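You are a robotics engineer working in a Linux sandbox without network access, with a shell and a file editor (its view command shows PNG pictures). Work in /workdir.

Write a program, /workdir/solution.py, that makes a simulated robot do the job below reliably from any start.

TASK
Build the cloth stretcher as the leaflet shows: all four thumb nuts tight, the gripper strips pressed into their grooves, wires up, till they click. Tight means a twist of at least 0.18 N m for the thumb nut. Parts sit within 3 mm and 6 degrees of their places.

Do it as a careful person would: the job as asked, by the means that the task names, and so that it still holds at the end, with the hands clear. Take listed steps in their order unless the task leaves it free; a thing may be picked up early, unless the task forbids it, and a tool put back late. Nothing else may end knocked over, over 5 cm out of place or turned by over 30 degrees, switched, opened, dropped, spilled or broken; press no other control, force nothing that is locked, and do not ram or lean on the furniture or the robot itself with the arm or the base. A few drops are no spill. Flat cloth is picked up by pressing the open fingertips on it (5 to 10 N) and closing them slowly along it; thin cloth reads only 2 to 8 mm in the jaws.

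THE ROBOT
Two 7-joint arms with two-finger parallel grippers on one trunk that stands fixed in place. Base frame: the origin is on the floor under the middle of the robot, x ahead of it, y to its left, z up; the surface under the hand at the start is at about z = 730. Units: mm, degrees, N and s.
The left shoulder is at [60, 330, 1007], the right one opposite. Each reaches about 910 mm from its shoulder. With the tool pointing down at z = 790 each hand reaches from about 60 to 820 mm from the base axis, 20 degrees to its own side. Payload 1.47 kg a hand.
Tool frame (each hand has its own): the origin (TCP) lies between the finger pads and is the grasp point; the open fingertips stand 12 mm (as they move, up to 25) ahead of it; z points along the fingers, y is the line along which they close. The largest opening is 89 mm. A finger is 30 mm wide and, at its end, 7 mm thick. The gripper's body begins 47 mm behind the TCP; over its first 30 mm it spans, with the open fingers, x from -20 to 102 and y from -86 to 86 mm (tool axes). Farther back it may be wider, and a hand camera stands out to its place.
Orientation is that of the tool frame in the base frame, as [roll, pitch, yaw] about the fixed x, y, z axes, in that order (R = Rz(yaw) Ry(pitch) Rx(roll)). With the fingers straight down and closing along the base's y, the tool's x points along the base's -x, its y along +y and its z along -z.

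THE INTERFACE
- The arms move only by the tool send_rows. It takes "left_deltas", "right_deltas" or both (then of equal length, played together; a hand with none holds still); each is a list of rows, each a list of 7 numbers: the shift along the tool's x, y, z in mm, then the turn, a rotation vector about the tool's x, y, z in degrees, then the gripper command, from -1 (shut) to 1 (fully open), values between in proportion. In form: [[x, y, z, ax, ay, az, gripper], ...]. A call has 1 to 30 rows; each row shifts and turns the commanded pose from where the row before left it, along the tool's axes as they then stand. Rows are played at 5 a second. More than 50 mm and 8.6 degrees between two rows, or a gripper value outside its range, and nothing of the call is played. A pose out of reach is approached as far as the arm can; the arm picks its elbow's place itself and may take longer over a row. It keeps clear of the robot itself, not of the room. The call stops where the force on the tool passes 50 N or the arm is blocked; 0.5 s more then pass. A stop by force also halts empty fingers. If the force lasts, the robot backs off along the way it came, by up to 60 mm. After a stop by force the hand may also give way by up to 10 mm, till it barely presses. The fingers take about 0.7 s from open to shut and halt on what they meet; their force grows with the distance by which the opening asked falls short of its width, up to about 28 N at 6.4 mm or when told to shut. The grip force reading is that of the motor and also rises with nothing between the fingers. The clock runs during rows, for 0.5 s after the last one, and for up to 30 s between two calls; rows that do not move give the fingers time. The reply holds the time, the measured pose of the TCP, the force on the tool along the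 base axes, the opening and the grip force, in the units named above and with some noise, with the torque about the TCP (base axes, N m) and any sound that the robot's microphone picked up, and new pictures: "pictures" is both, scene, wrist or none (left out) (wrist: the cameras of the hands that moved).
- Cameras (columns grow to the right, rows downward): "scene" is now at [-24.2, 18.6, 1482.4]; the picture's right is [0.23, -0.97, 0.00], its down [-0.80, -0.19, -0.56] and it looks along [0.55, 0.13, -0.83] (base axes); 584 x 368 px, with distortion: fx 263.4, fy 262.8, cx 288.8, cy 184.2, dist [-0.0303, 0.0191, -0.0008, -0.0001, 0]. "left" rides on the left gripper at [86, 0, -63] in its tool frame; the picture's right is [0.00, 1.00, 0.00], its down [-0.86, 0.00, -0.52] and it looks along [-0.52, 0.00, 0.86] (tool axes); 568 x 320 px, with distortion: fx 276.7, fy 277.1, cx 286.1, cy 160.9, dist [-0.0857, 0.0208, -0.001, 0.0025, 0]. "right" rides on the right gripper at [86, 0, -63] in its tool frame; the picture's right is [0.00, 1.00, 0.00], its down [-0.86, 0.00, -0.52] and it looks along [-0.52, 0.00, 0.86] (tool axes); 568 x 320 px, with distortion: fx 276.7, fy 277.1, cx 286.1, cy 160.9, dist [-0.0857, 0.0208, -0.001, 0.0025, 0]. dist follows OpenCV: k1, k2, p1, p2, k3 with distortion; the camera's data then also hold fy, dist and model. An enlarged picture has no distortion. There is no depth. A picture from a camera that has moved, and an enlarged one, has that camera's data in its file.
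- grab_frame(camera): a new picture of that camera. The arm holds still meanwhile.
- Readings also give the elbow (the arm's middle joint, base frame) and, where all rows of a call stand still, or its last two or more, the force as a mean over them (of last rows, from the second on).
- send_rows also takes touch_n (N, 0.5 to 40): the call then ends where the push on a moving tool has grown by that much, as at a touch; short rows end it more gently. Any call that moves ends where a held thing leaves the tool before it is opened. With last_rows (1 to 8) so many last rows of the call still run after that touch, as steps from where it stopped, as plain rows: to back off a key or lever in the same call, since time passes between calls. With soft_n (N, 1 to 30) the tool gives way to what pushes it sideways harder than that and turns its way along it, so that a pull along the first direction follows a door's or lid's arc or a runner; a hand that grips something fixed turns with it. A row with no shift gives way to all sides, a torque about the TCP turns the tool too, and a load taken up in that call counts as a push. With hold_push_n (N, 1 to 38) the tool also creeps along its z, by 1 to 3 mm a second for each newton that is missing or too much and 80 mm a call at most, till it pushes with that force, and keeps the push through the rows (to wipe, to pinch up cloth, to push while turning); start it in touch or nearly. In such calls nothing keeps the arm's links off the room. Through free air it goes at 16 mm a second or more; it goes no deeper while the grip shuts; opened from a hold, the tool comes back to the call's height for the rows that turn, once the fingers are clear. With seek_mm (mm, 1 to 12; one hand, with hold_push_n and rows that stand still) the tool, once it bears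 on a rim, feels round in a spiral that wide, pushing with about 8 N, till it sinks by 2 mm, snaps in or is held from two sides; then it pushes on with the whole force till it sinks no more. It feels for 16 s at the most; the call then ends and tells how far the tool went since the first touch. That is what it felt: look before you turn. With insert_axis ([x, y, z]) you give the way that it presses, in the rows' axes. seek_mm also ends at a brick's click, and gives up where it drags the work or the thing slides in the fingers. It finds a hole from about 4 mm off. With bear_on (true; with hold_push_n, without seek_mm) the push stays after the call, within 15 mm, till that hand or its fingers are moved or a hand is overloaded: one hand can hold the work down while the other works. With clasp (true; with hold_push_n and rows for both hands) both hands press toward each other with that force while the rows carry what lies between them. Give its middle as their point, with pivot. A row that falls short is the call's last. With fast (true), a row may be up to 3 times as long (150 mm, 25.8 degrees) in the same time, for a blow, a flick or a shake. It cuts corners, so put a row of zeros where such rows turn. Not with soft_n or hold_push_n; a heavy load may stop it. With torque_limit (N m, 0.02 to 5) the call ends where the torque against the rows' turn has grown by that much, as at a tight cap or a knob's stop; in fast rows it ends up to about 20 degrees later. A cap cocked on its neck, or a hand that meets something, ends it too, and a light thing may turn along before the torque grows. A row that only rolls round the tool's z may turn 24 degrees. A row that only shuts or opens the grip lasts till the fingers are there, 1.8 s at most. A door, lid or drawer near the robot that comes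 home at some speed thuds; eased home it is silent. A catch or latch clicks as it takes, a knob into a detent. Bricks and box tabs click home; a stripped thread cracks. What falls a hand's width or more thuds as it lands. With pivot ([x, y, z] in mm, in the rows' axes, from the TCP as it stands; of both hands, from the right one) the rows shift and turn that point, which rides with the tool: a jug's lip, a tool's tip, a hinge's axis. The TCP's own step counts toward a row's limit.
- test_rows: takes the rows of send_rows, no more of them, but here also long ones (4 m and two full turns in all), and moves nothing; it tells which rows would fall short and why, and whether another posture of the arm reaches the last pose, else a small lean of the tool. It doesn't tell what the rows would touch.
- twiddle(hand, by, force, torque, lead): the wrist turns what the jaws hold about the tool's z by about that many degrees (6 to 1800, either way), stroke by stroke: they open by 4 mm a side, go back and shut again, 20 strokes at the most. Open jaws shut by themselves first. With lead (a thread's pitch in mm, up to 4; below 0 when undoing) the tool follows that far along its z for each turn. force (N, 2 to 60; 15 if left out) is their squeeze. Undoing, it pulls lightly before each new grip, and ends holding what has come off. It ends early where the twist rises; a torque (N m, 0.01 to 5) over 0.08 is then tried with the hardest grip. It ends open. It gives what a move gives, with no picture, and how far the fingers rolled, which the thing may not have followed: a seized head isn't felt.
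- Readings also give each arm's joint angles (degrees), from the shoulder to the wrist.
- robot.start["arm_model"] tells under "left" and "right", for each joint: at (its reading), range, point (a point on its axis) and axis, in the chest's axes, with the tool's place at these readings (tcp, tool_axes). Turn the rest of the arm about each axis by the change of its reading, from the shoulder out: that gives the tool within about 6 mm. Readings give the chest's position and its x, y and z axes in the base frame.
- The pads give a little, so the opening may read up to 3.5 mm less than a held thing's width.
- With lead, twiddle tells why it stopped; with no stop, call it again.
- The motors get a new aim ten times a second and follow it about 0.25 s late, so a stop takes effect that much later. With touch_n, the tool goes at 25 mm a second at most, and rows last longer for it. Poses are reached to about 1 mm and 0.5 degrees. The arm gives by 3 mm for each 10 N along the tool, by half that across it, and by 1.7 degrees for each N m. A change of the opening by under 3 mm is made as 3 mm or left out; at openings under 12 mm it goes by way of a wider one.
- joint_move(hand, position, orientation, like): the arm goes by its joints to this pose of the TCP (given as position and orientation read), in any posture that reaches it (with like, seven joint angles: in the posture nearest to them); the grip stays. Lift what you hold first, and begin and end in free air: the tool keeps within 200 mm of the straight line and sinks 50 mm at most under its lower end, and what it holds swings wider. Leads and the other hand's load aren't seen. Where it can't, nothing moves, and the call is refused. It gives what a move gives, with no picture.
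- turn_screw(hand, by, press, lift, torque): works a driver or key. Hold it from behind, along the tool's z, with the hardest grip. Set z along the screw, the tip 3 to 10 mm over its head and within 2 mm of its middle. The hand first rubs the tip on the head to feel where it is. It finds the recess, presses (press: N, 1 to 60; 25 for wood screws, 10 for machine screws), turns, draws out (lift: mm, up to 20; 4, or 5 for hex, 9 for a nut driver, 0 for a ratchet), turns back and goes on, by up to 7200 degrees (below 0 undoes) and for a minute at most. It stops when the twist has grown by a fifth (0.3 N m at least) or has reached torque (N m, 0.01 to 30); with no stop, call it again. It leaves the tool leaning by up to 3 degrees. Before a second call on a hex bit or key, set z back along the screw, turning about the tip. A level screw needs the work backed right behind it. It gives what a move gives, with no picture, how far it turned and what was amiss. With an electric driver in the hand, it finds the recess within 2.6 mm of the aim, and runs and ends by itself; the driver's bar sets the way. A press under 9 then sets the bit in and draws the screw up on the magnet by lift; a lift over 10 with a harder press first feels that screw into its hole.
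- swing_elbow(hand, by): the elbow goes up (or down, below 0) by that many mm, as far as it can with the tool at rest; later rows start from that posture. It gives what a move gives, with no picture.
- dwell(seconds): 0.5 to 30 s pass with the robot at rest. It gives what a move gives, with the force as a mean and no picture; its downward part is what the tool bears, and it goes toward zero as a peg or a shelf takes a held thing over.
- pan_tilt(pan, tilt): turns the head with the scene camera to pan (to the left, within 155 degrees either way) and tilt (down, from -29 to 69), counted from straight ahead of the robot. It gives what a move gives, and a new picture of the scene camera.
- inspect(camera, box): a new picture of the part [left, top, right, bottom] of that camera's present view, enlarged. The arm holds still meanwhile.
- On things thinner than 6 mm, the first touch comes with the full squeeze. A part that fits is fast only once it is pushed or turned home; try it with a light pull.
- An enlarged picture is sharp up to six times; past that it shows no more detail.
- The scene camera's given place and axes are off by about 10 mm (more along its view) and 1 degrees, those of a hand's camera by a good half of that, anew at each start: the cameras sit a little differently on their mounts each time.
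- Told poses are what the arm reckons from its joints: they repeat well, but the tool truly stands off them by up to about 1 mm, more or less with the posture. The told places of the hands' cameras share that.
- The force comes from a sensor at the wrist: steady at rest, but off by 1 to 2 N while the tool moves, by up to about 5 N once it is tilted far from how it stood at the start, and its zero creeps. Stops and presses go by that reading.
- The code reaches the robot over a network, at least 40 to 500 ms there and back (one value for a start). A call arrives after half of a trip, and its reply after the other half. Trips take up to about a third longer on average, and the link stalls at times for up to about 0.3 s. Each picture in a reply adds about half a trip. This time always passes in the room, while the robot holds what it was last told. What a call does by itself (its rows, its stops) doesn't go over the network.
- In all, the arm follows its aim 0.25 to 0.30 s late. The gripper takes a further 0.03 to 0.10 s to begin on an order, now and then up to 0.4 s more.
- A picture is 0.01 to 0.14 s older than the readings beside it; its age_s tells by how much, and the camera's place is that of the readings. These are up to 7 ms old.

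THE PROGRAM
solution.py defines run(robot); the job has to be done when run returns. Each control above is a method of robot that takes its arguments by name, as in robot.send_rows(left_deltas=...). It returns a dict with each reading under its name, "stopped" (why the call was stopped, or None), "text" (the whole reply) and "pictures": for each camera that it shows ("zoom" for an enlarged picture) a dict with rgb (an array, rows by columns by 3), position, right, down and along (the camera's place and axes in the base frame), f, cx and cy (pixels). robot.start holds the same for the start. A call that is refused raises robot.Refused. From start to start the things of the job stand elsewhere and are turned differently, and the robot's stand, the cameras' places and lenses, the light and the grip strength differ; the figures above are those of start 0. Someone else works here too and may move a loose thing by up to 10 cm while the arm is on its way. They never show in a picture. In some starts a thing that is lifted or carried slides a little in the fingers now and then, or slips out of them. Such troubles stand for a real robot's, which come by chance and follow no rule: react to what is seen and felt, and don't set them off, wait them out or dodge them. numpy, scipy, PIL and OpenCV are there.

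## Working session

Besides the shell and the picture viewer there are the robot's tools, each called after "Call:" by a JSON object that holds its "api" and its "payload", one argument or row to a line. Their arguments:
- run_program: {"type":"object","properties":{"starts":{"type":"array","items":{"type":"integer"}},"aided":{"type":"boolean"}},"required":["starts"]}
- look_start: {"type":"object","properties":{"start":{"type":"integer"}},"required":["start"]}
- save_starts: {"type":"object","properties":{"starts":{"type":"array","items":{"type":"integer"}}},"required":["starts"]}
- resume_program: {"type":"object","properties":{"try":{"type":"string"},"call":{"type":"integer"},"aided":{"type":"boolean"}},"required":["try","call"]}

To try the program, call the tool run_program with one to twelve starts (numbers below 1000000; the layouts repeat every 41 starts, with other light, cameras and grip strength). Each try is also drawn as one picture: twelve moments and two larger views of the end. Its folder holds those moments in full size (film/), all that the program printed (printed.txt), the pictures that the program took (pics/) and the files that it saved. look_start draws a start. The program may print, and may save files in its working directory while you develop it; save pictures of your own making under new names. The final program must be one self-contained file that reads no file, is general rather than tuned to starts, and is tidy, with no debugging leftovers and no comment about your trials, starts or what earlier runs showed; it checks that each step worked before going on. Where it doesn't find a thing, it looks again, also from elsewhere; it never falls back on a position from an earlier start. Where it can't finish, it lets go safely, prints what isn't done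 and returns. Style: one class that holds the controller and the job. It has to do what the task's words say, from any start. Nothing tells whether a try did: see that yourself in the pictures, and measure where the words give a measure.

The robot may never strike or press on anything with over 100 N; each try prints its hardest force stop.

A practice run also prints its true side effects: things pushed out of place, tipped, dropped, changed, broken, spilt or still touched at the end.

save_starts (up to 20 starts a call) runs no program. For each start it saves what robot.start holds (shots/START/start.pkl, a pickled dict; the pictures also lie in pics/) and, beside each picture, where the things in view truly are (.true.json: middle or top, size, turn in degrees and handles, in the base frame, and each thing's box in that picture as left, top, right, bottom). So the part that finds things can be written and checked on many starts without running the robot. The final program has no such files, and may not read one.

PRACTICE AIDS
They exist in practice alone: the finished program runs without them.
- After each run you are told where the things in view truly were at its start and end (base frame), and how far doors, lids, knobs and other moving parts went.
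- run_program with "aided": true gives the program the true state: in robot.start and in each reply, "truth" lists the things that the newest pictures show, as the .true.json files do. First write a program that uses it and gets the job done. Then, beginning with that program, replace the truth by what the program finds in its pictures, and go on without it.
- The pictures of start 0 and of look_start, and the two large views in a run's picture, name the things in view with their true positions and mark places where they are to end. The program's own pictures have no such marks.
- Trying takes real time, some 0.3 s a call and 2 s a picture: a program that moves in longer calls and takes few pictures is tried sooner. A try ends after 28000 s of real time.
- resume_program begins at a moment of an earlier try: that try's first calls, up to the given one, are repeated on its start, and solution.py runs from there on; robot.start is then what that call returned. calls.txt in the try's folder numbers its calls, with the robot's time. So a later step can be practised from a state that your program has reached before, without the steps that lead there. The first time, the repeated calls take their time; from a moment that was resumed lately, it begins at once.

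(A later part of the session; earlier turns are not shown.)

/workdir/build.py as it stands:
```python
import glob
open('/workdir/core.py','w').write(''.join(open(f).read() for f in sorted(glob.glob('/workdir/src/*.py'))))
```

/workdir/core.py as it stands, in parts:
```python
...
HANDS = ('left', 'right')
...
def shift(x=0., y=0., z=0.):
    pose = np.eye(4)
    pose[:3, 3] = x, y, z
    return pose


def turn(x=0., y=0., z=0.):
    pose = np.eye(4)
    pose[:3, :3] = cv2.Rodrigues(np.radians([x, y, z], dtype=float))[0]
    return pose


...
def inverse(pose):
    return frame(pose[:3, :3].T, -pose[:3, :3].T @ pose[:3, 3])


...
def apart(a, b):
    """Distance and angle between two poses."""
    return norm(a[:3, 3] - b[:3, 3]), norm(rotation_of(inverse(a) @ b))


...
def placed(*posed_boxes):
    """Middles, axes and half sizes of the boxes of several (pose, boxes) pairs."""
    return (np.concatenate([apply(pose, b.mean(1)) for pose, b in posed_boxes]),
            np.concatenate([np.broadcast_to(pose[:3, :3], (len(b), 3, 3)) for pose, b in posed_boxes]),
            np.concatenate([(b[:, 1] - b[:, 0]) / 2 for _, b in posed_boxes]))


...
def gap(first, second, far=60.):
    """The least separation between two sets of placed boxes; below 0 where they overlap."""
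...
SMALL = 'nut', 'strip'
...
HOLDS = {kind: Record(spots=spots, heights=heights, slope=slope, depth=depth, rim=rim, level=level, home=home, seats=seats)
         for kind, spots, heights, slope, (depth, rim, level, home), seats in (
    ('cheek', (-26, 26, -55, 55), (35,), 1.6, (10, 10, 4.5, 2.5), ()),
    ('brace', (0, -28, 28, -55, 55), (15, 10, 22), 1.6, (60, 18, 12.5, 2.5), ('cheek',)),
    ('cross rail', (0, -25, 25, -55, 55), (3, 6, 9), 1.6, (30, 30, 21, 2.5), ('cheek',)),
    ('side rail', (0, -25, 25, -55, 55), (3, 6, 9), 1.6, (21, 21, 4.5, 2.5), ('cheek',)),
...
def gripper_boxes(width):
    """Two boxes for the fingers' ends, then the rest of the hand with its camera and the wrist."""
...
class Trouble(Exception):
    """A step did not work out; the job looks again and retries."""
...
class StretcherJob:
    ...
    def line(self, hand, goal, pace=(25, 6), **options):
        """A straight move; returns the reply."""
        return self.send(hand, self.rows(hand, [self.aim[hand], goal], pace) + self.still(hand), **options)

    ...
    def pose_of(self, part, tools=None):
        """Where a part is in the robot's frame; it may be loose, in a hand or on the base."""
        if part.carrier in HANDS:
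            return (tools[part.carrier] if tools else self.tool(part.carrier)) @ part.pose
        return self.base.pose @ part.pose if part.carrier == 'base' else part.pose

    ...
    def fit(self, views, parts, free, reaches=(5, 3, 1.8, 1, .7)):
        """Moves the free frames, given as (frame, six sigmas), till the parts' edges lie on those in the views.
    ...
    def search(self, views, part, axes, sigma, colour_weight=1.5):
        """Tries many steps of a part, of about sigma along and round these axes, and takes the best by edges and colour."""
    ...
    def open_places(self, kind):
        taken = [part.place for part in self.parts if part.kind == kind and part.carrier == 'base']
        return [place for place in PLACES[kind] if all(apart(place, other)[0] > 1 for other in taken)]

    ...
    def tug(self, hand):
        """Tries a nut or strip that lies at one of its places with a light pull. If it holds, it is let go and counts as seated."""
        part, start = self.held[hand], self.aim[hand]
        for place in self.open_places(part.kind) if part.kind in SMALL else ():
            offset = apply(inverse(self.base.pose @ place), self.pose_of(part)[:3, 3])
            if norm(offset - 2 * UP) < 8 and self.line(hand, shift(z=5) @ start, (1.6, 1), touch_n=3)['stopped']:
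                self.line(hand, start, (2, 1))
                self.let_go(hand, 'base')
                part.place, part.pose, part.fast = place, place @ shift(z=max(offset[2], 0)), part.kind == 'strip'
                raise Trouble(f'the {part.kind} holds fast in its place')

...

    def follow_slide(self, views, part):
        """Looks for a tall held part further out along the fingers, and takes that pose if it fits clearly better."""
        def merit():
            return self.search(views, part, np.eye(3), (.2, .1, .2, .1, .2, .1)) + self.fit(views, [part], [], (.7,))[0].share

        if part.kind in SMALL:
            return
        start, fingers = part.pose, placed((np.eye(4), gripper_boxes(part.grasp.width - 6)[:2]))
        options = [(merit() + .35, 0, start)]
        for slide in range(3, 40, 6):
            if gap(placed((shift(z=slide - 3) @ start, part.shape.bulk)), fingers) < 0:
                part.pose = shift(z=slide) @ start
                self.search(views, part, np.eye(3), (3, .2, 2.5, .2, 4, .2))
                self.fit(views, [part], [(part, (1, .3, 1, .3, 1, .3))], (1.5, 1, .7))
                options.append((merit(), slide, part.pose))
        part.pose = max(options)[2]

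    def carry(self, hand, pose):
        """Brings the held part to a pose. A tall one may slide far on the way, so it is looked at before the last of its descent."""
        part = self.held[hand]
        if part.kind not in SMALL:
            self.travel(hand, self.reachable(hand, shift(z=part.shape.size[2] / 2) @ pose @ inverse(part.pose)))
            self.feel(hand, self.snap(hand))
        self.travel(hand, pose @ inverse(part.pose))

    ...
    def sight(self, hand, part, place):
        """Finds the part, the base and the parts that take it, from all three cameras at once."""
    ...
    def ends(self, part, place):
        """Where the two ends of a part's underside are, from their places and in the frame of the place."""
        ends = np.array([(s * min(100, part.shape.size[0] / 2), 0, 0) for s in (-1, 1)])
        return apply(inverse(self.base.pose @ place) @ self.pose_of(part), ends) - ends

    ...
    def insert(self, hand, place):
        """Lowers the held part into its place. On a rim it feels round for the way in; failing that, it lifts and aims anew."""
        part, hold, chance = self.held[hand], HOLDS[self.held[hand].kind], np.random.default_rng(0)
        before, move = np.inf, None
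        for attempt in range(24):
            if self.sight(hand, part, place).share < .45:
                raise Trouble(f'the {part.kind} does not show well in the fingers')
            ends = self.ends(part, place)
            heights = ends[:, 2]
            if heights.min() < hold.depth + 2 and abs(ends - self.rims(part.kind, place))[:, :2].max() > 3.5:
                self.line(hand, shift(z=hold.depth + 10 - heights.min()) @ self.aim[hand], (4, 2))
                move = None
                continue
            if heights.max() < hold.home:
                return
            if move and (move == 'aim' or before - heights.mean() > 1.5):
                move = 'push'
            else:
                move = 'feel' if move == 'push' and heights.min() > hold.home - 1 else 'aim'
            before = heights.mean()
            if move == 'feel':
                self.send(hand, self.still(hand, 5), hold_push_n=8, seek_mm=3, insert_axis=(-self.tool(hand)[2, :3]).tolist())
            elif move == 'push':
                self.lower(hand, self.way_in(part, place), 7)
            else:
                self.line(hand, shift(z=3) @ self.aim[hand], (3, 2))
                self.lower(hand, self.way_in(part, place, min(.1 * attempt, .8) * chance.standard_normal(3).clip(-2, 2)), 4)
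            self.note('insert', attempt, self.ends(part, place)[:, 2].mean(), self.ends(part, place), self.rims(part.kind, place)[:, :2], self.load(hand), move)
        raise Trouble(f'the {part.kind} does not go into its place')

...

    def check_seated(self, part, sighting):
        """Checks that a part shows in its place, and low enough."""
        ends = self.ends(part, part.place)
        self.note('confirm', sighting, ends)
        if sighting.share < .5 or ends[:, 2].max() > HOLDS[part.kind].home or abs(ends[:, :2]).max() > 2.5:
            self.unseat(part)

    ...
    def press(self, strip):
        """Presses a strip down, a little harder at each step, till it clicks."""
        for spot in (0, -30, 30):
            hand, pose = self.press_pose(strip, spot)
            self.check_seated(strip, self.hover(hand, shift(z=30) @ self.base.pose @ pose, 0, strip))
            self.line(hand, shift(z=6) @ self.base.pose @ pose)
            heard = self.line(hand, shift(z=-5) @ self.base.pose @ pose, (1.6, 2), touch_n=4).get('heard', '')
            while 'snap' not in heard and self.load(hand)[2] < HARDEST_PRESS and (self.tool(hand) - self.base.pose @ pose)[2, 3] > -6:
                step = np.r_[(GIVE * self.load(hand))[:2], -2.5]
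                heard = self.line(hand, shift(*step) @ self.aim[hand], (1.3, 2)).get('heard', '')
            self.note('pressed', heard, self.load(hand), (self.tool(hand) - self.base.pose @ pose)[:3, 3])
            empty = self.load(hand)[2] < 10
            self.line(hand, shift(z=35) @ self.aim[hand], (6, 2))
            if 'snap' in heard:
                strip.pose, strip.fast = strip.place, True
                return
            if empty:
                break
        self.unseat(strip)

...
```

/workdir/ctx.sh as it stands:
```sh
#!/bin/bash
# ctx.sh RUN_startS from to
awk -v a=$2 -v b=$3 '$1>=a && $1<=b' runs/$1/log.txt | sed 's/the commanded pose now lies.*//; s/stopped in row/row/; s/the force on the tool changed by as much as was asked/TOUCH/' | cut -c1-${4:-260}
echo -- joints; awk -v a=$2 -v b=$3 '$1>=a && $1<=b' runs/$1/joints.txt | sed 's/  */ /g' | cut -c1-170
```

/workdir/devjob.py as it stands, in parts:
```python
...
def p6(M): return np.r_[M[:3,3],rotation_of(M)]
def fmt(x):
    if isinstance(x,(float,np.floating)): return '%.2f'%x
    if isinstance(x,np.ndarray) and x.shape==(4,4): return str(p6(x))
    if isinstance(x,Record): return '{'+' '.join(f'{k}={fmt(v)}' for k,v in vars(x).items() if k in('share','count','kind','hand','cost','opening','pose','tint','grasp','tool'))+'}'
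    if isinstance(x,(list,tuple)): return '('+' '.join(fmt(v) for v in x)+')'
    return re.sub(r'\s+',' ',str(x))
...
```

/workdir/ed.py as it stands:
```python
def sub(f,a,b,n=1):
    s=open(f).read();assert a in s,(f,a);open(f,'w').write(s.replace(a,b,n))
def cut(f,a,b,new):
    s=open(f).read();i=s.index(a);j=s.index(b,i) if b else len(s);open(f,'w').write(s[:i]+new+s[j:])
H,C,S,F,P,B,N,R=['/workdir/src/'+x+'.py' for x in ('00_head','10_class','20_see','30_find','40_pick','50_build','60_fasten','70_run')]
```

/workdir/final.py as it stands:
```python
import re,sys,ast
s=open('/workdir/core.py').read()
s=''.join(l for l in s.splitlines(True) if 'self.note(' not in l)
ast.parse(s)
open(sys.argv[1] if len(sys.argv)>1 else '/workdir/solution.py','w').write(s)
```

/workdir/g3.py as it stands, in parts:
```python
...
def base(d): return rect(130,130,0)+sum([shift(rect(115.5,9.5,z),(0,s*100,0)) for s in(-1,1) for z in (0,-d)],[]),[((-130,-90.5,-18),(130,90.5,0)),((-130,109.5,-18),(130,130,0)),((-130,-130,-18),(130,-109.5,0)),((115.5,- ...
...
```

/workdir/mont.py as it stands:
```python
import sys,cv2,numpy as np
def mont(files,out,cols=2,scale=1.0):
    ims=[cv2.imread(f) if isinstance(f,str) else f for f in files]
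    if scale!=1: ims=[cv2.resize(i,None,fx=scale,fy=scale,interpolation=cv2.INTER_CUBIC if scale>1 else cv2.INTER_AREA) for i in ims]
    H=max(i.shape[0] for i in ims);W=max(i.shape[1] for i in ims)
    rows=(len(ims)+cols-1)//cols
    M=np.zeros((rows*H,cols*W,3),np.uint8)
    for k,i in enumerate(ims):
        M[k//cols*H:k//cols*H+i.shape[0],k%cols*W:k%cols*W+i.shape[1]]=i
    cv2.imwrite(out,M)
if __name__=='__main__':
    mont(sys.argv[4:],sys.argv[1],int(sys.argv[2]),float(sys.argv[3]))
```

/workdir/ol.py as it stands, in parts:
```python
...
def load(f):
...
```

```bash
cd /workdir && cat > e32.py <<'E'
from ed import *
sub(P,'''If it holds, it is let go and counts as seated."""''','''If it holds, it is let go there, to be fastened."""''')
sub(P,'''                part.place, part.pose, part.fast = place, place @ shift(z=max(offset[2], 0)), part.kind == 'strip'
                raise Trouble(f'the {part.kind} holds fast in its place')''','''                part.place, part.pose = place, place @ shift(z=np.clip(offset[2], 0, HOLDS[part.kind].home - 2))
                raise Trouble(f'the {part.kind} sticks in its place')''')
sub(B,'''    def check_seated(self, part, sighting):''','''    def check_seated(self, part, sighting, slack=0.):''')
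sub(B,'''ends[:, 2].max() > HOLDS[part.kind].home or abs(ends[:, :2]).max() > 2.5:''','''ends[:, 2].max() > HOLDS[part.kind].home + slack or abs(ends[:, :2]).max() > 2.5 + slack / 2:''')
sub(N,'''        """Presses a strip down, a little harder at each step, till it clicks."""''','''        """Presses a strip down, a little harder at each step, till it clicks. From above, its wires blur how high it lies."""''')
sub(N,'''pose, 0, strip))
            self.line(hand, shift(z=6)''','''pose, 0, strip), slack=5)
            self.line(hand, shift(z=6)''')
sub(N,'''            self.line(hand, shift(z=35) @ self.aim[hand], (6, 2))
''','''            heard += self.line(hand, shift(z=35) @ self.aim[hand], (6, 2)).get('heard', '')
''')
E
python e32.py && python build.py && python lint.py core.py; grep -n "get('heard'" core.py; grep -n "'heard'" -r runs/044_start251/calls.txt | head -2; cat sol_main.py
```

```text
unused def __init__
attrs never read set()
self attrs unknown {'note'}
2278 lines; longest 160 ; over 140: 1 over 150 1
2184:            heard = self.line(hand, shift(z=-5) @ self.base.pose @ pose, (1.6, 2), touch_n=4).get('heard', '')
2187:                heard = self.line(hand, shift(*step) @ self.aim[hand], (1.3, 2)).get('heard', '')
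2190:            heard += self.line(hand, shift(z=35) @ self.aim[hand], (6, 2)).get('heard', '')
import sys
sys.path.insert(0,'/workdir')
from devjob import *
def run(robot):
    j=Dev(robot)
    try:
        j.run();j.keep('end',[]);j.note('END','cpu',time.process_time(),'real',time.time()-j.t0)
    except Exception as e:
        j.note(traceback.format_exc());print('FAIL',e)
```

```bash
cd /workdir && ./ctx.sh 044_start260 640 775 250 | grep -v "^ *[0-9]* \(left\|right\) \[" | grep -v "TOUCH" | cut -c1-215 | head -60
```

```text
641 t1518 watch [465. -6.51 995. -23.32 -8.38 63.66]
644 t1518 sight {share=0.51 count=202} part [ 5.87 -0.22 -1.82 -0.31 0.83 -0.16] base [ 1.01 -1.1 0.07] ends [[ 5.74 1.1 18.68] [ 5.72 1.18 20.95]] tilt 0.00 0.00 sh 0.88 0.87 0.88 0.87 0.89 0.85 0.93 0.85 0.93 0.63
647 t1527 insert 0 0.79 [[0.45 0.44 0.02] [0.43 1.25 1.55]] [[-0.27 -0.16] [-0.27 0.28]] [-0.5 -0.8 6.6 0.02 -0.28 -0.03] aim
650 t1527 sight {share=0.71 count=162} part [-0.62 0.3 -1.18 -0.24 9.68 -0.3 ] base [-0.35 -0.07 0.02] ends [[ 1.28 0.01 -10.93] [ -1.01 1.39 14.21]] tilt 0.00 0.00 sh 0.84 0.89 0.97 0.87 0.84 0.91 0.93 0.50 0.00 0.
652 t1535 insert 1 1.37 [[0.02 0.35 0.82] [0.01 1.56 1.91]] [[-0.32 -0.06] [-0.32 0.23]] [-3. -0.7 6.7 -0.03 -0.25 -0.04] push
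655 t1535 sight {share=0.70 count=176} part [ 1.01 -0.03 -0.99 -0.02 9.17 0.17] base [-0.09 0.22 -0. ] ends [[ 2.23 0.57 -9.71] [ 0.26 1.13 13.69]] tilt 0.00 0.00 sh 0.82 0.95 1.00 0.88 0.90 0.95 0.88 0.77 0.00 0.86
658 t1544 insert 2 6.36 [[ 0.8 -0.33 6.58] [ 0.8 -0.54 6.14]] [[-0.3 0.03] [-0.3 0.18]] [-0.3 0.8 -0.6 0.03 -0.04 0.02] aim
661 t1544 sight {share=0.57 count=237} part [-2.82 0.14 -4.58 -0.12 1.57 0.06] base [ 0.03 -0.24 -0. ] ends [[-0.3 -0.29 9.7 ] [-0.34 -0.55 13. ]] tilt 0.00 0.00 sh 0.83 0.92 1.00 0.84 0.87 0.91 0.88 0.94 0.00 0.75 
663 t1550 insert 3 11.64 [[-2.64 -3.31 11.1 ] [-2.64 -3.1 12.19]] [[-0.34 0.03] [-0.34 0.15]] [-0.5 -0.3 0.3 -0.01 -0.05 -0.01] push
666 t1550 sight {share=0.57 count=214} part [ 1.34 -0.24 -2.43 0.19 -1.42 0.18] base [-0.15 -0.03 0.01] ends [[-0.38 -2.86 14.99] [-0.4 -3.19 12.62]] tilt 0.00 0.00 sh 0.86 0.89 0.96 0.86 0.79 0.87 0.91 0.92 0.00 0.
667 t1570  > send_rows {'hold_push_n': 8, 'seek_mm': 3, 'insert_axis': [0.3452981989985346, 0.013103408830798618, 0.9384015422224011]} right hand out of reach, approached as far as the arm can: row 5 (row 5: the arm
667 t1570 insert 4 10.56 [[-2.87 2.47 10.88] [-2.89 0.67 10.24]] [[-0.25 -0.01] [-0.25 0.14]] [-2. -4.7 7.8 -0.1 -0.01 0.07] feel
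670 t1570 sight {share=0.49 count=204} part [ 5.72 -0.07 -0.78 -0.39 -4.28 -0.19] base [ 0.7 0.47 -0.01] ends [[ 2.33 1.74 14.32] [ 1.88 0.66 3.15]] tilt 0.00 0.00 sh 0.85 0.90 0.96 0.84 0.72 0.91 0.92 0.94 0.00 0.8
672 t1576 insert 5 9.00 [[ 0.28 1.84 10.8 ] [ 0.23 0.92 7.2 ]] [[-0.43 -0.06] [-0.43 0.01]] [-2. -1.3 0.8 -0.07 0.07 0.02] push
675 t1576 sight {share=0.55 count=212} part [ 0.45 0.43 1.71 -0.09 -2. -1.35] base [0.3 0.25 0.01] ends [[ 0. -0.45 11.85] [-0.27 1.93 3.48]] tilt 0.00 0.00 sh 0.87 0.87 1.00 0.84 0.80 0.92 0.86 0.87 0.00 0.91 0.81 
676 t1596  > send_rows {'hold_push_n': 8, 'seek_mm': 3, 'insert_axis': [0.2823414568428764, 0.013394114714390636, 0.9592204644600009]} the right tool went since the first touch: [-3.9, 1.0, -0.2]
676 t1596 insert 6 7.16 [[-1.24 1.14 9.66] [-1.33 1.52 4.66]] [[-0.46 -0.02] [-0.46 0.02]] [ 1.8 -2.3 5.7 -0.07 -0.12 0.09] feel
679 t1596 sight {share=0.59 count=206} part [ 1.63 0.11 -0.76 0.04 -1.26 -0.86] base [-0.08 0.53 -0.29] ends [[ 0.19 -0.94 11.54] [-0.08 2.18 3.49]] tilt 0.00 0.00 sh 0.90 0.88 1.00 0.82 0.77 0.91 0.88 0.89 0.00 0.9
682 t1604 insert 7 7.76 [[ 0.05 0.73 9.08] [ 0.03 -0.31 6.44]] [[-0.51 -0.05] [-0.51 -0.18]] [-1.1 -1.1 -0.1 -0.04 0.03 0.02] aim
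685 t1604 sight {share=0.55 count=205} part [ 0.03 0.26 -0.02 -0.2 -2.49 -0.89] base [ 0.07 -0.01 0.03] ends [[ 0.18 -0.62 11.92] [-0.09 0.56 3.24]] tilt 0.00 0.00 sh 0.93 0.89 0.94 0.79 0.78 0.93 0.90 0.81 0.00 0.0
687 t1610 insert 8 7.56 [[ 0.52 -0.89 7.63] [ 0.52 0.28 7.49]] [[-0.52 -0.06] [-0.52 -0.22]] [-0.3 -0.6 -0.1 0. 0.03 0. ] push
690 t1610 sight {share=0.49 count=217} part [-0.9 0.42 -5.08 0.26 2.25 0.52] base [-0.1 -0.15 -0.07] ends [[ 0.41 -0.57 10.1 ] [ 0.31 -0.61 15.53]] tilt 0.00 0.00 sh 0.95 0.87 0.96 0.83 0.77 0.92 0.90 0.88 0.00 0.00
691 t1620  > send_rows {'hold_push_n': 8, 'seek_mm': 3, 'insert_axis': [0.16160382110336116, 0.008611831440997265, 0.9868181399650214]} the right tool went since the first touch: [-1.6, -2.6, 0.3] | row 5 (right han
691 t1620 insert 9 12.98 [[-0.8 -3.05 9.47] [-0.99 -1.09 16.5 ]] [[-0.47 -0.05] [-0.47 -0.11]] [ 0. -1.6 0.2 -0.04 -0.03 0.01] feel
694 t1620 sight {share=0.50 count=224} part [-1.35 0.64 0.6 0.23 1.88 -0.32] base [-0.25 -1.96 0.03] ends [[-1.79 -1.86 6.95] [-2.29 0.53 18.61]] tilt 0.00 0.00 sh 0.97 0.86 0.92 0.84 0.83 0.94 0.91 0.92 0.00 0.00 0
697 t1627 insert 10 12.61 [[-2.06 -1.37 13.83] [-2.08 -0.44 11.39]] [[-0.44 -0.1 ] [-0.44 -0.11]] [-0.3 -0.1 0. 0.02 -0.03 0.02] aim
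700 t1627 sight {share=0.50 count=228} part [ 1.55 0.47 -0.78 0.1 4.24 0.13] base [0.17 0.12 0.02] ends [[-0.42 -1.86 8.88] [-0.64 -1.33 16.78]] tilt 0.00 0.00 sh 0.94 0.87 1.00 0.80 0.77 0.91 0.90 0.88 0.00 0.86 0.
702 t1633 insert 11 12.88 [[-0.21 -1.69 14.18] [-0.24 -1.53 11.57]] [[-0.48 -0. ] [-0.48 -0.09]] [-0.5 -0.6 -0.1 0.02 0.01 0.02] push
705 t1633 sight {share=0.57 count=211} part [ 1.47 0.02 6.15 -0.39 -2.35 -0.62] base [-0.27 0. 0.01] ends [[-0.4 -2.61 10.74] [-0.67 -0.74 2.38]] tilt 0.00 0.00 sh 0.85 0.92 1.00 0.84 0.72 0.89 0.89 0.88 0.00 0.88 0
707 t1639 insert 12 6.47 [[-0.23 -2.58 6.61] [-0.25 -0.42 6.33]] [[-0.47 0.06] [-0.47 -0.06]] [-0.2 -0.3 -0.4 0.04 -0.01 0.02] push
710 t1639 sight {share=0.53 count=204} part [ 0.19 -1. -0.55 0. -3.65 -0.22] base [-0.27 0.18 -0. ] ends [[ 0.57 -2. 11.43] [ 0.25 0.72 2.25]] tilt 0.00 0.00 sh 0.92 0.89 1.00 0.85 0.74 0.91 0.90 0.92 0.00 0.83 0.87
713 t1647 insert 13 7.04 [[-2.68 -0.41 7.83] [-2.69 -1.21 6.24]] [[-0.51 0.01] [-0.51 -0.09]] [-0.4 -0.6 -0.3 0.04 -0.03 0. ] aim
716 t1647 sight {share=0.52 count=220} part [ 2.17 0.39 -6.17 0.32 2.62 0.54] base [ 0.26 0.01 -0.01] ends [[ 0.5 -0.36 10.3 ] [ 0.4 -2.63 15.12]] tilt 0.00 0.00 sh 0.93 0.92 0.88 0.83 0.82 0.92 0.90 0.78 0.00 0.00 
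718 t1653 insert 14 12.49 [[ 0.62 -0.59 13.52] [ 0.59 -2.81 11.45]] [[-0.41 0.02] [-0.41 -0.12]] [-0.4 -0.7 0.1 0.07 0. 0.01] push
721 t1653 sight {share=0.55 count=224} part [-0.82 0.89 0.36 0.05 3.71 -0.44] base [ 0.25 -0.2 0.03] ends [[-0.51 -1.73 8.73] [-0.69 -2.99 15.78]] tilt 0.00 0.00 sh 0.86 0.89 0.94 0.79 0.80 0.91 0.91 0.86 0.00 0.00 
722 t1660  > send_rows {'hold_push_n': 8, 'seek_mm': 3, 'insert_axis': [0.26050450864264835, -0.0016850667691719941, 0.9654711603806898]} the right tool went since the first touch: [-1.7, -1.2, 0.1] | row 5 (right h
722 t1660 insert 15 12.27 [[-1.88 -2.98 7.45] [-2.22 -2.21 17.1 ]] [[-0.48 0.04] [-0.48 -0.11]] [-0.9 0.2 0.1 0.02 0.03 0.01] feel
725 t1660 sight {share=0.56 count=149} part [14.79 0.53 4.26 0.89 11.91 0.06] base [-0.56 -0.22 0.06] ends [[ 14.53 -3.13 -14.49] [ 9.17 -3.71 23.89]] tilt 0.00 0.00 sh 0.85 0.87 0.96 0.83 0.83 0.94 0.91 1.00 0.00 0
729 t1666 sight {share=0.57 count=221} part [-9.56 -0.46 3.09 -0.13 1.17 -0.48] base [-0.14 -0.05 -0.02] ends [[ 5.81 -2.99 13.13] [-0.39 -2.41 54.31]] tilt 0.00 0.00 sh 0.87 0.95 0.94 0.81 0.82 0.88 0.94 0.93 1.00 
732 t1674  > send_rows {'touch_n': 4} right hand out of reach, approached as far as the arm can: row 3 (row 3: the arm is stretched; short by 3.0 mm and 1.0 degrees)
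732 t1674 insert 17 18.87 [[-3.7 -6.32 10.5 ] [-4.7 -6.1 27.25]] [[-0.48 -0.01] [-0.49 0.11]] [-0.5 0. -1.9 0.02 0.04 0.02] aim
735 t1674 sight {share=0.58 count=223} part [-0.97 -0.35 -2.98 0.22 -3.41 0.63] base [-0.19 -0.16 -0.01] ends [[-3.49 -5. 17.65] [-3.75 -6.38 26.05]] tilt 0.00 0.00 sh 0.80 0.90 0.92 0.81 0.76 0.90 0.95 0.93 0.00 0.
736 t1678  > send_rows {} right hand out of reach, approached as far as the arm can: row 2 (row 2: the arm is stretched; short by 4.0 mm and 2.0 degrees)
737 t1682 insert 18 7.72 [[ -9.3 -10.52 5.74] [ -9.37 -12.07 9.71]] [[-0.45 0.02] [-0.45 0.17]] [-0.1 0.4 -0.2 0.03 0.07 0.02] push
740 t1682 sight {share=0.50 count=218} part [ 4.81 0.1 -3.45 -0.27 0.21 -0.52] base [0.19 0.43 0.04] ends [[ -3.55 -12.07 6.81] [ -3.62 -12.27 11.19]] tilt 0.00 0.00 sh 0.88 0.89 0.92 0.79 0.77 0.86 0.95 0.92 0.00 0
744 t1686 sight {share=0.53 count=206} part [ 6.38 0.53 -5.05 -0.11 1.14 -0.02] base [ 0.04 -0.19 -0.04] ends [[ 4.19 -12.71 15.43] [ 4.01 -12.63 22.61]] tilt 0.00 0.00 sh 0.80 0.89 0.92 0.82 0.77 0.87 0.97 0.83 0.0
746 t1692  > send_rows {} right hand out of reach, approached as far as the arm can: row 3 (row 3: the arm is stretched; short by 5.0 mm and 1.0 degrees)
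747 t1693  > send_rows {'touch_n': 4} right hand out of reach, approached as far as the arm can: row 4 (row 4: the arm is stretched; short by 3.0 mm and 1.0 degrees)
747 t1693 insert 20 14.96 [[-0.81 -8.8 12.97] [-0.87 -9.84 16.94]] [[-0.42 0.03] [-0.42 0.04]] [-0.4 0.4 -2. -0.03 0.07 0.06] aim
750 t1693 sight {share=0.55 count=213} part [-0.28 -1.13 3.43 0.21 3.71 1.41] base [-0.11 0.1 0.01] ends [[ -2.11 -6.14 5.54] [ -2.78 -10.31 18.48]] tilt 0.00 0.00 sh 0.91 0.95 0.96 0.86 0.71 0.88 0.95 0.90 0.00 0.8
754 t1698 sight {share=0.60 count=193} part [ 6.39 -0.99 -3.88 -0.12 0.86 1.34] base [-0.08 -0.09 0.02] ends [[ 5.21 -5.03 15.13] [ 4.23 -11.92 30.09]] tilt 0.00 0.00 sh 0.90 0.89 0.73 0.84 0.80 0.88 0.95 0.92 0.00 
756 t1704  > send_rows {} right hand out of reach, approached as far as the arm can: row 2 (row 2: the arm is stretched; short by 3.0 mm and 2.0 degrees)
757 t1708 insert 22 6.48 [[ -3.01 -9.85 1.55] [ -3.44 -14.76 11.41]] [[-0.42 0.01] [-0.42 0. ]] [-0.5 0.5 -0.9 0.02 0.06 0.03] aim
760 t1708 sight {share=0.62 count=183} part [ 1.08 0.65 -2.83 0.18 1.74 0.22] base [0.25 0.16 0.01] ends [[ -0.72 -10.47 1.27] [ -1.54 -16.06 15.33]] tilt 0.00 0.00 sh 0.94 0.90 1.00 0.82 0.78 0.83 0.97 1.00 0.00 1.
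761 t1713 TROUBLE the strip does not go into its place
763 t1714 feel {share=0.68 count=41} moved [ 0.23 0.03 -0.05 0.02 -0.09 0.03]
765 t1719 way_down cpu 0.21
765 t1719 way_down cpu 0.21
765 t1719 put_down right [ 352.81 -159.75  737.96    0.01    0.01   89.99]
767 t1724 feel {share=0.79 count=45} moved [ 0.43 0. 1.64 0.02 -2.16 0.05]
```

```bash
cd /workdir && ./ctx.sh 044_start260 600 642 250 | grep -v "^ *[0-9]* \(left\|right\) \[" | cut -c1-200 | tail -22; ls runs/044_start260/ov | awk -F'[_.]' '$1>=625 && $1<=661' | tr '\n' ' '; python mont.py /tmp/a.png 3 1 runs/044_start260/ov/{0644,0650,0661}_sight_{0,1,2}.jpg
```

```text
600 t1452 sight {share=0.91 count=244} part [ 0.05 0.31 -0.32 0.05 -0.54 0.06] base [0.49 0.66 0.03] ends [[ 0.27 -0.96 18.51] [ 0.26 -1.44 17.05]] tilt 0.00 0.00 sh 0.99 0.91 0.87 0.88 0.97 0.85 1.00
603 t1460  > send_rows {'touch_n': 4} row 10 (left hand): TOUCH; 
603 t1460 insert 0 1.89 [[-0.07 -0.4 2. ] [-0.07 -0.16 1.77]] [[ 0.35 -0.22] [ 0.35 -0.11]] [ 0.1 -0.1 1.1 0.1 0.01 -0.01] aim
606 t1460 sight {share=0.89 count=208} part [ 0.12 0.02 0.38 -0.02 0.39 -0. ] base [ 0.09 -0.35 -0.02] ends [[ 0.06 -0.13 0.75] [ 0.06 0.19 1.39]] tilt 0.00 0.00 sh 0.99 1.00 0.91 0.85 0.95 0.94 0.94 
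611 t1465 sight {share=0.96 count=248} part [ 0.2 0.19 0.87 0.38 -0.03 0.11] base [0.02 0.29 0.04] ends [[0.2 0.06 0.84] [0.2 0.33 0.9 ]] tilt 0.00 0.00 sh 0.99 0.97 0.90 0.87 0.98 0.90 0.93 0.96 0.86
611 t1465 confirm {share=0.96 count=248} [[0.2 0.06 0.84] [0.2 0.33 0.9 ]]
611 t1465 PRESS
616 t1471 sight {share=0.84 count=130} part [0.19 0.04 0.12 0.21 0.17 0.03] base [-0.15 -0.1 -0.05] ends [[0.39 0.07 1.17] [0.39 0.4 0.81]] tilt 0.00 0.00 sh 0.97 0.93 1.00 0.84 0.99 0.89 0.95 0.92 1.
616 t1471 confirm {share=0.84 count=130} [[0.39 0.07 1.17] [0.39 0.4 0.81]]
618 t1476  > send_rows {'touch_n': 4} row 7 (left hand): TOUCH; 
625 t1487  > send_rows {} heard: snap
625 t1487 pressed snap [-2.3 3.1 21. 0.02 0.16 -0.01] [ 0.5 -0.08 -0.29]
626 t1490 room cpu 0.00
626 t1490 ADD strip cpu 139.23 real 1614.39
632 t1500 identify {kind=strip pose=[ 353.07 -263.93  737.57    0.      0.     87.77] tint=0.99} {share=0.96 count=206} tilt 0.00
632 t1500 take strip right {tool=[  0.     0.    31.89 180.     0.     0.  ] cost=0.00} 30.00 0.39 [0. 0. 0.]
634 t1502 seize {share=0.94 count=78} 1.00
639 t1510 feel {share=0.66 count=59} moved [ 0.42 0.22 2.51 0.02 -0.55 0.23]
639 t1510 taken w 15.60
641 t1518 watch [465. -6.51 995. -23.32 -8.38 63.66]
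-- joints
0632_id_0.jpg 0632_id_1.jpg 0639_feel_0.jpg 0644_sight_0.jpg 0644_sight_1.jpg 0644_sight_2.jpg 0650_sight_0.jpg 0650_sight_1.jpg 0650_sight_2.jpg 0655_sight_0.jpg 0655_sight_1.jpg 0655_sight_2.jpg 0661_sight_0.jpg 0661_sight_1.jpg 0661_sight_2.jpg 
```

View /tmp/a.png

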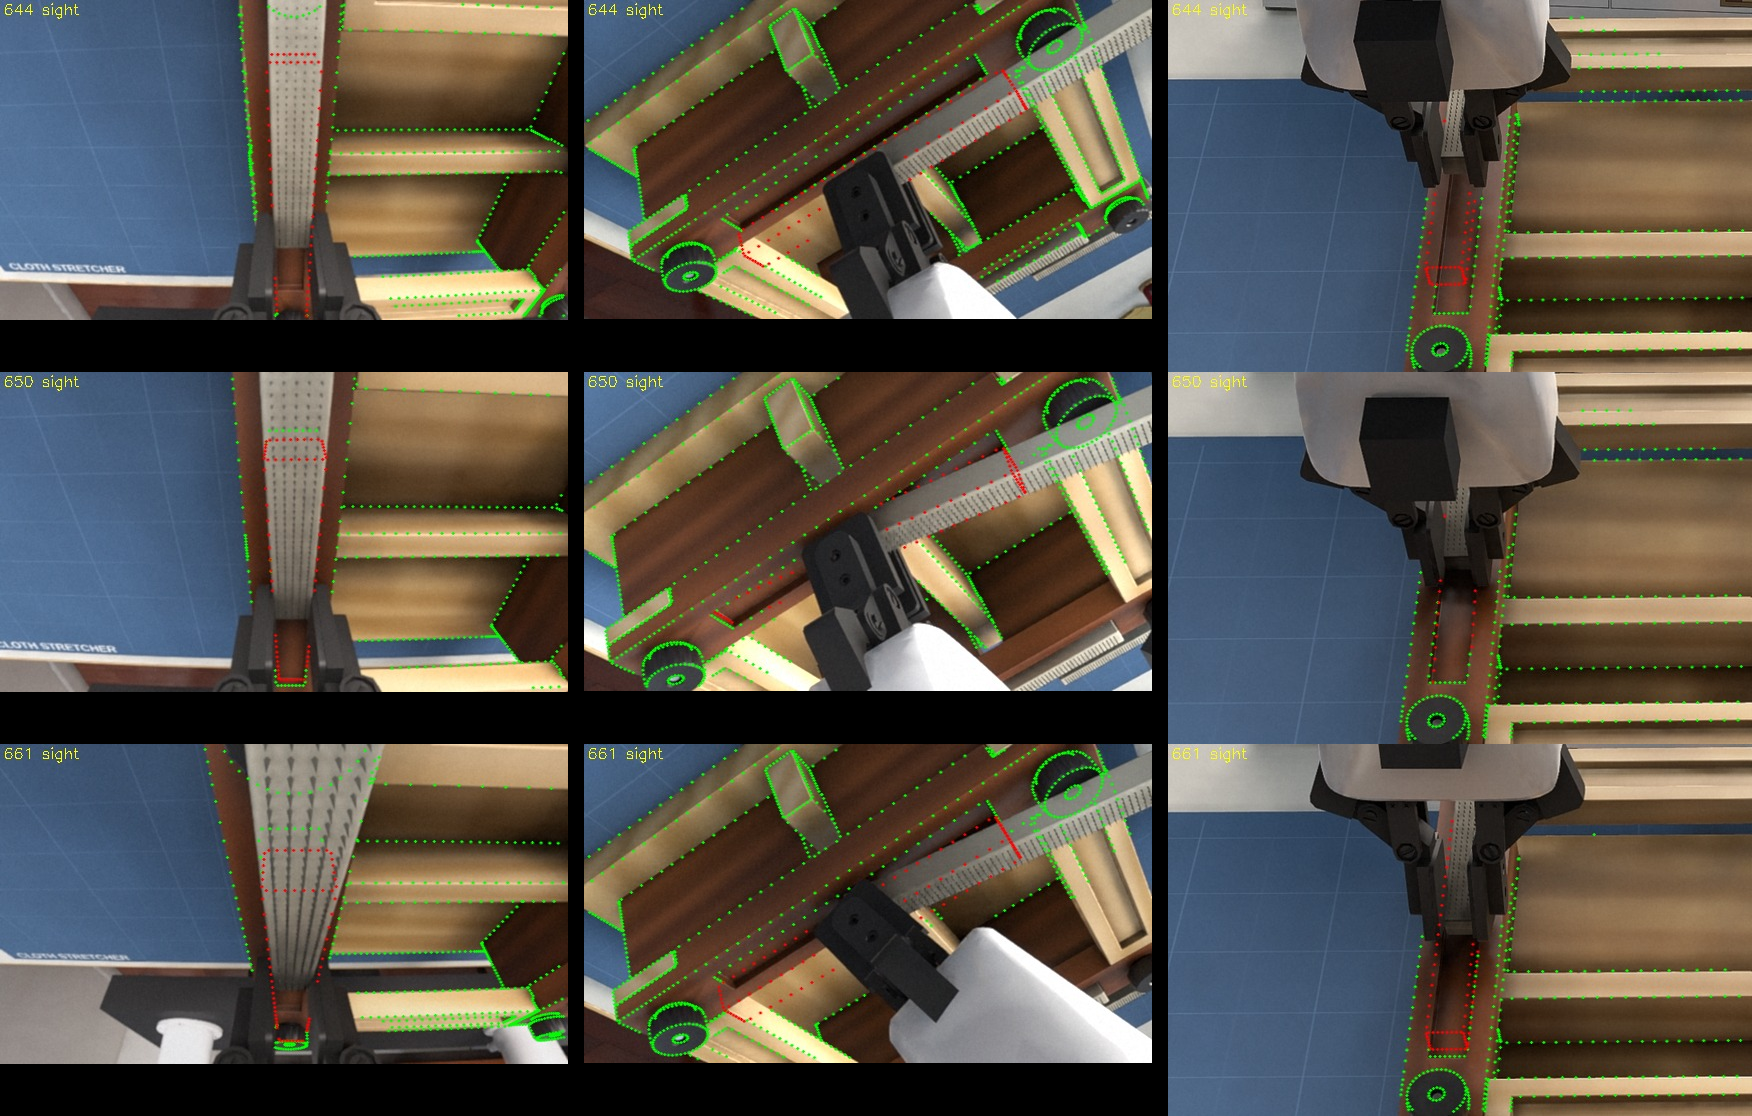

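```bash
cd /workdir && for f in runs/03[2-9]_start*/log.txt runs/04*_start*/log.txt; do grep " sight {share=0\.[0-6]" $f | awk -v f=${f:5:12} '{n++; c=c" "$1":"substr($4,8,4)} END{if(n)print f,n,substr(c,1,150)}'; done; python mont.py /tmp/a.png 3 1 runs/044_start260/ov/0632_id_{0,1}.jpg runs/044_start260/ov/0639_feel_0.jpg
```

```text
034_start51/ 4  590:0.66 602:0.66 1088:0.65 1153:0.65
035_start23/ 2  398:0.68 406:0.66
035_start24/ 1  583:0.68
038_start24/ 10  865:0.66 870:0.69 880:0.63 885:0.60 900:0.66 904:0.66 910:0.66 915:0.67 919:0.65 934:0.67
038_start28/ 3  421:0.69 429:0.67 437:0.67
038_start90/ 10  543:0.69 547:0.63 554:0.69 656:0.66 714:0.69 721:0.69 728:0.69 819:0.68 826:0.69 918:0.66
039_start24/ 9  832:0.29 852:0.23 872:0.27 892:0.23 912:0.27 932:0.21 952:0.29 972:0.23 992:0.27
041_start130 1  569:0.69
041_start133 1  271:0.67
043_start229 1  746:0.42
043_start250 2  477:0.67 571:0.59
044_start260 22  644:0.51 661:0.57 666:0.57 670:0.49 675:0.55 679:0.59 685:0.55 690:0.49 694:0.50 700:0.50 705:0.57 710:0.53 716:0.52 721:0.55 725:0.56 729:0.57 735:0
```

View /tmp/a.png

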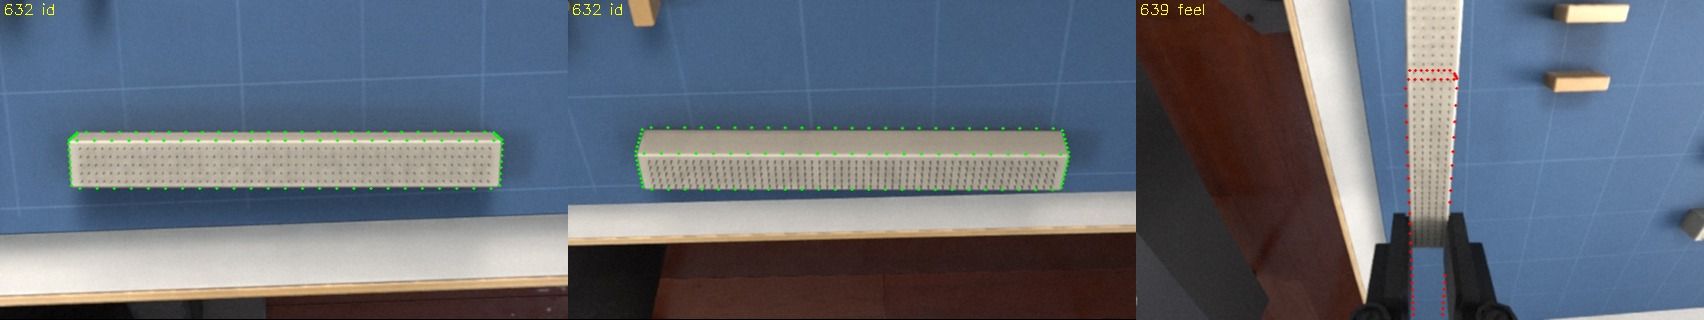

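```bash
cd /workdir && cat > e33.py <<'E'
from ed import *
cut(P,"    def follow_slide(self, views, part):","    def carry(self, hand, pose):",'''    def follow_slide(self, views, part):
        """Looks for a tall held part further out along the fingers and, given side views, for any bar further along its length.

        It takes such a pose if that fits clearly better.
        """
        def merit():
            return self.search(views, part, np.eye(3), (.2, .1, .2, .1, .2, .1)) + self.fit(views, [part], [], (.7,))[0].share

        start, fingers = part.pose, placed((np.eye(4), gripper_boxes(part.grasp.width - 6)[:2]))
        poses = [shift(z=slide) @ start for slide in range(3, 40, 6) if part.kind not in SMALL]
        poses += [start @ shift(s * slide) for slide in range(10, 101, 10) for s in (-1, 1) if part.kind != 'nut' and len(views) > 1]
        if not poses:
            return
        options = [(merit() + .35, 0, start)]
        for pose in poses:
            if gap(placed((shift(z=-3) @ pose, part.shape.bulk)), fingers) < 0:
                part.pose = pose
                self.search(views, part, np.eye(3), (3, .2, 2.5, .2, 4, .2))
                self.fit(views, [part], [(part, (1, .3, 1, .3, 1, .3))], (1.5, 1, .7))
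                options.append((merit(), len(options), part.pose))
        part.pose = max(options)[2]

''')
sub(B,'''does not show well in the fingers')
''','''does not show well in the fingers')
            if abs((inverse(part.pose) - part.grasp.tool)[0, 3]) > 25:
                raise Trouble(f'the {part.kind} has slid too far in the fingers')
''')
E
python e33.py && python build.py && cat > t63.py <<'E'
import os
from ol import *
import multiprocessing as mp
def f(p):
    try: j,V=load(p)
    except Exception as e: return
    H=[h for h in HANDS if j.held[h]]
    if not H or V[0].camera!=H[0]: return
    hand=H[0];part=j.held[hand]
    if part.kind=='nut': return
    place=min((pl@turn(z=y) for pl in j.open_places(part.kind) for y in (0,180)),key=lambda pl:sum(apart(j.base.pose@pl,j.pose_of(part))))
    j.snap=lambda *a,**k:V[0]
    j.side_views=lambda cam,*a:[v for v in V[1:] if v.camera==cam]
    called=[];fs=j.follow_slide
    def g(views,part):
        b=part.pose;t=time.process_time();fs(views,part);called.append((p6(inverse(b)@part.pose),time.process_time()-t))
    j.follow_slide=g
    b=part.pose
    try: r=j.sight(hand,part,place)
    except Trouble: return
    if called: return p,part.kind,called[0],r.share,p6(inverse(b)@part.pose)
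if __name__=='__main__':
    fs=[]
    for d in sorted(glob.glob('runs/04*_start*'))+sorted(glob.glob('runs/03[5-9]_start*')):
        for l in open(d+'/log.txt'):
            m=re.match(r'(\d+) t\d+ sight \{share=([\d.]+)',l)
            if m and float(m[2])<.82 and os.path.exists(p:=f'{d}/st/{int(m[1]):04d}_base.pkl'): fs.append(p)
    print(len(fs))
    R=[r for r in mp.Pool(2).map(f,fs,4) if r]
    print(len(R),'cpu',np.mean([r[2][1] for r in R]),max(r[2][1] for r in R))
    for r in R:
        if abs(r[2][0]).max()>1e-3 or r[3]<.6: print(fmt(r)[5:])
E
export OMP_NUM_THREADS=1 OPENBLAS_NUM_THREADS=1; time python t63.py
```

```text
Traceback (most recent call last):
  File "/workdir/t63.py", line 25, in <module>
    for l in open(d+'/log.txt'):
             ~~~~^^^^^^^^^^^^^^
FileNotFoundError: [Errno 2] No such file or directory: 'runs/042_start216/log.txt'

real	0m0.540s
user	0m0.442s
sys	0m0.059s
```

```bash
cd /workdir && sed -i "s|for l in open(d+'/log.txt'):|for l in open(d+'/log.txt') if os.path.exists(d+'/log.txt') else ():|" t63.py; export OMP_NUM_THREADS=1 OPENBLAS_NUM_THREADS=1; time python t63.py
```

```text
455
50 cpu 1.2036067958199999 3.6965422790000004
/043_start229/st/0746_base.pkl strip ([-79.31 -0.2 2.61 -0. 3.25 -0.09] 1.12) 0.74 [-78.69 -0.67 3.82 0.31 3.21 -0.04])
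/044_start260/st/0644_base.pkl strip ([69.61 -0.03 2.2 0.22 -0.29 -0.29] 1.06) 0.84 [69.64 -0.15 2.66 0.24 -0.15 -0.26])
/044_start260/st/0650_base.pkl strip ([69.81 -0.01 4.21 -0.02 0.37 -0.02] 1.10) 0.72 [ 66.44 -0.03 13.02 -0.13 -10.68 -0.47])
/044_start260/st/0655_base.pkl strip ([67.14 0.09 3.09 -0. -2.62 -0.06] 1.19) 0.79 [ 66.94 0.24 12.81 0.73 -11.58 -0.11])
/044_start260/st/0661_base.pkl strip ([ 53.23 -0.05 7.35 0.05 -11.85 0.01] 1.06) 0.65 [ 53.26 0.02 6.71 0.06 -11.37 0.12])
/044_start260/st/0666_base.pkl strip ([51.03 -0.06 0.18 0.01 -8.19 -0.17] 1.20) 0.76 [53.01 -0.1 0.26 -0.18 -8.96 0.33])
/044_start260/st/0670_base.pkl strip ([ 49.63 -0.02 0.56 0.1 -11.94 -0.2 ] 1.19) 0.71 [ 52.44 -0.13 0.4 0.36 -12.12 -0.26])
/044_start260/st/0675_base.pkl strip ([44.39 0.12 -3.15 -0.02 -1.33 0.14] 1.09) 0.75 [44.03 0.72 -2.84 -0.42 -1.95 1.17])
/044_start260/st/0679_base.pkl strip ([65.58 -0.07 -0.22 -0.13 -2.22 0.04] 1.16) 0.65 [66.5 0.08 0.13 -0.15 -2.59 0.17])
/044_start260/st/0685_base.pkl strip ([64.74 0.33 -2.34 -0.06 -1.08 -0. ] 1.17) 0.71 [64.36 0.45 -2.02 -0.07 -1.19 0.04])
/044_start260/st/0690_base.pkl strip ([60.43 0.14 -2.01 -0.24 -3.71 -0.12] 1.16) 0.53 [59.95 0.44 -3.11 -0.17 -2.74 -0.23])
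/044_start260/st/0694_base.pkl strip ([0. 0. 0. 0. 0. 0.] 1.11) 0.50 [-1.47 -0.57 -0.32 0.2 -1.9 0.25])
/044_start260/st/0700_base.pkl strip ([0. 0. 0. 0. 0. 0.] 1.13) 0.50 [ 1.66 -0.56 0.4 -0.15 -4.23 -0.15])
/044_start260/st/0705_base.pkl strip ([ 43.05 -0.43 -0.32 -0.6 -14.39 -0.07] 1.11) 0.66 [ 43.75 -0.23 -0.5 -0.66 -13.98 -1.08])
/044_start260/st/0710_base.pkl strip ([58.95 0.06 -3.1 -0.16 -2.1 0.1 ] 1.08) 0.63 [59.08 -0.23 -3.35 -0.18 -1.3 0.53])
/044_start260/st/0716_base.pkl strip ([62.46 -0.02 -3.48 -0.02 0.07 -0.07] 1.23) 0.70 [63.15 0.41 -3.01 0. 0.1 -0.17])
/044_start260/st/0721_base.pkl strip ([ 33.78 -0.43 0.15 -0.56 -11.96 -0.13] 1.30) 0.60 [ 36.18 -0.93 1.17 -1.01 -17.29 -1.34])
/044_start260/st/0725_base.pkl strip ([ 33.93 -0.26 -1.14 -0.81 -13.77 -0.2 ] 1.14) 0.64 [ 37.63 -0.48 -1.09 -0.74 -13.76 -1.22])
/044_start260/st/0729_base.pkl strip ([50.11 0.13 3.18 -0.06 -1.73 0.01] 1.13) 0.72 [48.93 0.76 3.03 -0.09 -0.91 -0.47])
/044_start260/st/0735_base.pkl strip ([54.31 0.35 1.12 -0.01 -1.45 -0.01] 1.05) 0.63 [52.7 1.29 2.16 0.17 -1.38 -0.09])
/044_start260/st/0740_base.pkl strip ([35.88 -0.43 0.93 -0.34 -7.37 -0.04] 1.11) 0.70 [39.89 -0.4 1.78 -0.56 -6.42 -0.44])
/044_start260/st/0744_base.pkl strip ([46.89 -0.45 2.38 -0.29 -7.02 0.23] 1.05) 0.66 [47.78 -0.08 3.13 -0.35 -6.59 0.25])
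/044_start260/st/0750_base.pkl strip ([41.64 -0.2 -0.23 -0.33 -6.34 0.11] 0.96) 0.70 [42.73 0.21 -0.11 -0.53 -6.32 0.18])
/044_start260/st/0754_base.pkl strip ([42.38 -0.15 0.48 -0.04 -1.63 -0.05] 1.03) 0.70 [41.66 0.52 0.48 -0. -1.34 -0.63])
/044_start260/st/0760_base.pkl strip ([39.68 -0.1 3.42 0.01 -3.72 -0.01] 0.95) 0.84 [38.94 0.37 4.18 -0.76 -2.98 0.04])
/038_start24/st/0885_base.pkl strip ([0. 0. 0. 0. 0. 0.] 1.17) 0.60 [-0.47 0.05 0.55 -0.11 0.43 0.19])
real	1m56.889s
user	3m39.005s
sys	0m1.815s
```

```bash
cd /workdir && python final.py /tmp/f.py && python lint.py /tmp/f.py && cp sol_main.py solution.py
```

```text
unused def __init__
attrs never read set()
self attrs unknown set()
2279 lines; longest 140 ; over 140: 0 over 150 0
```

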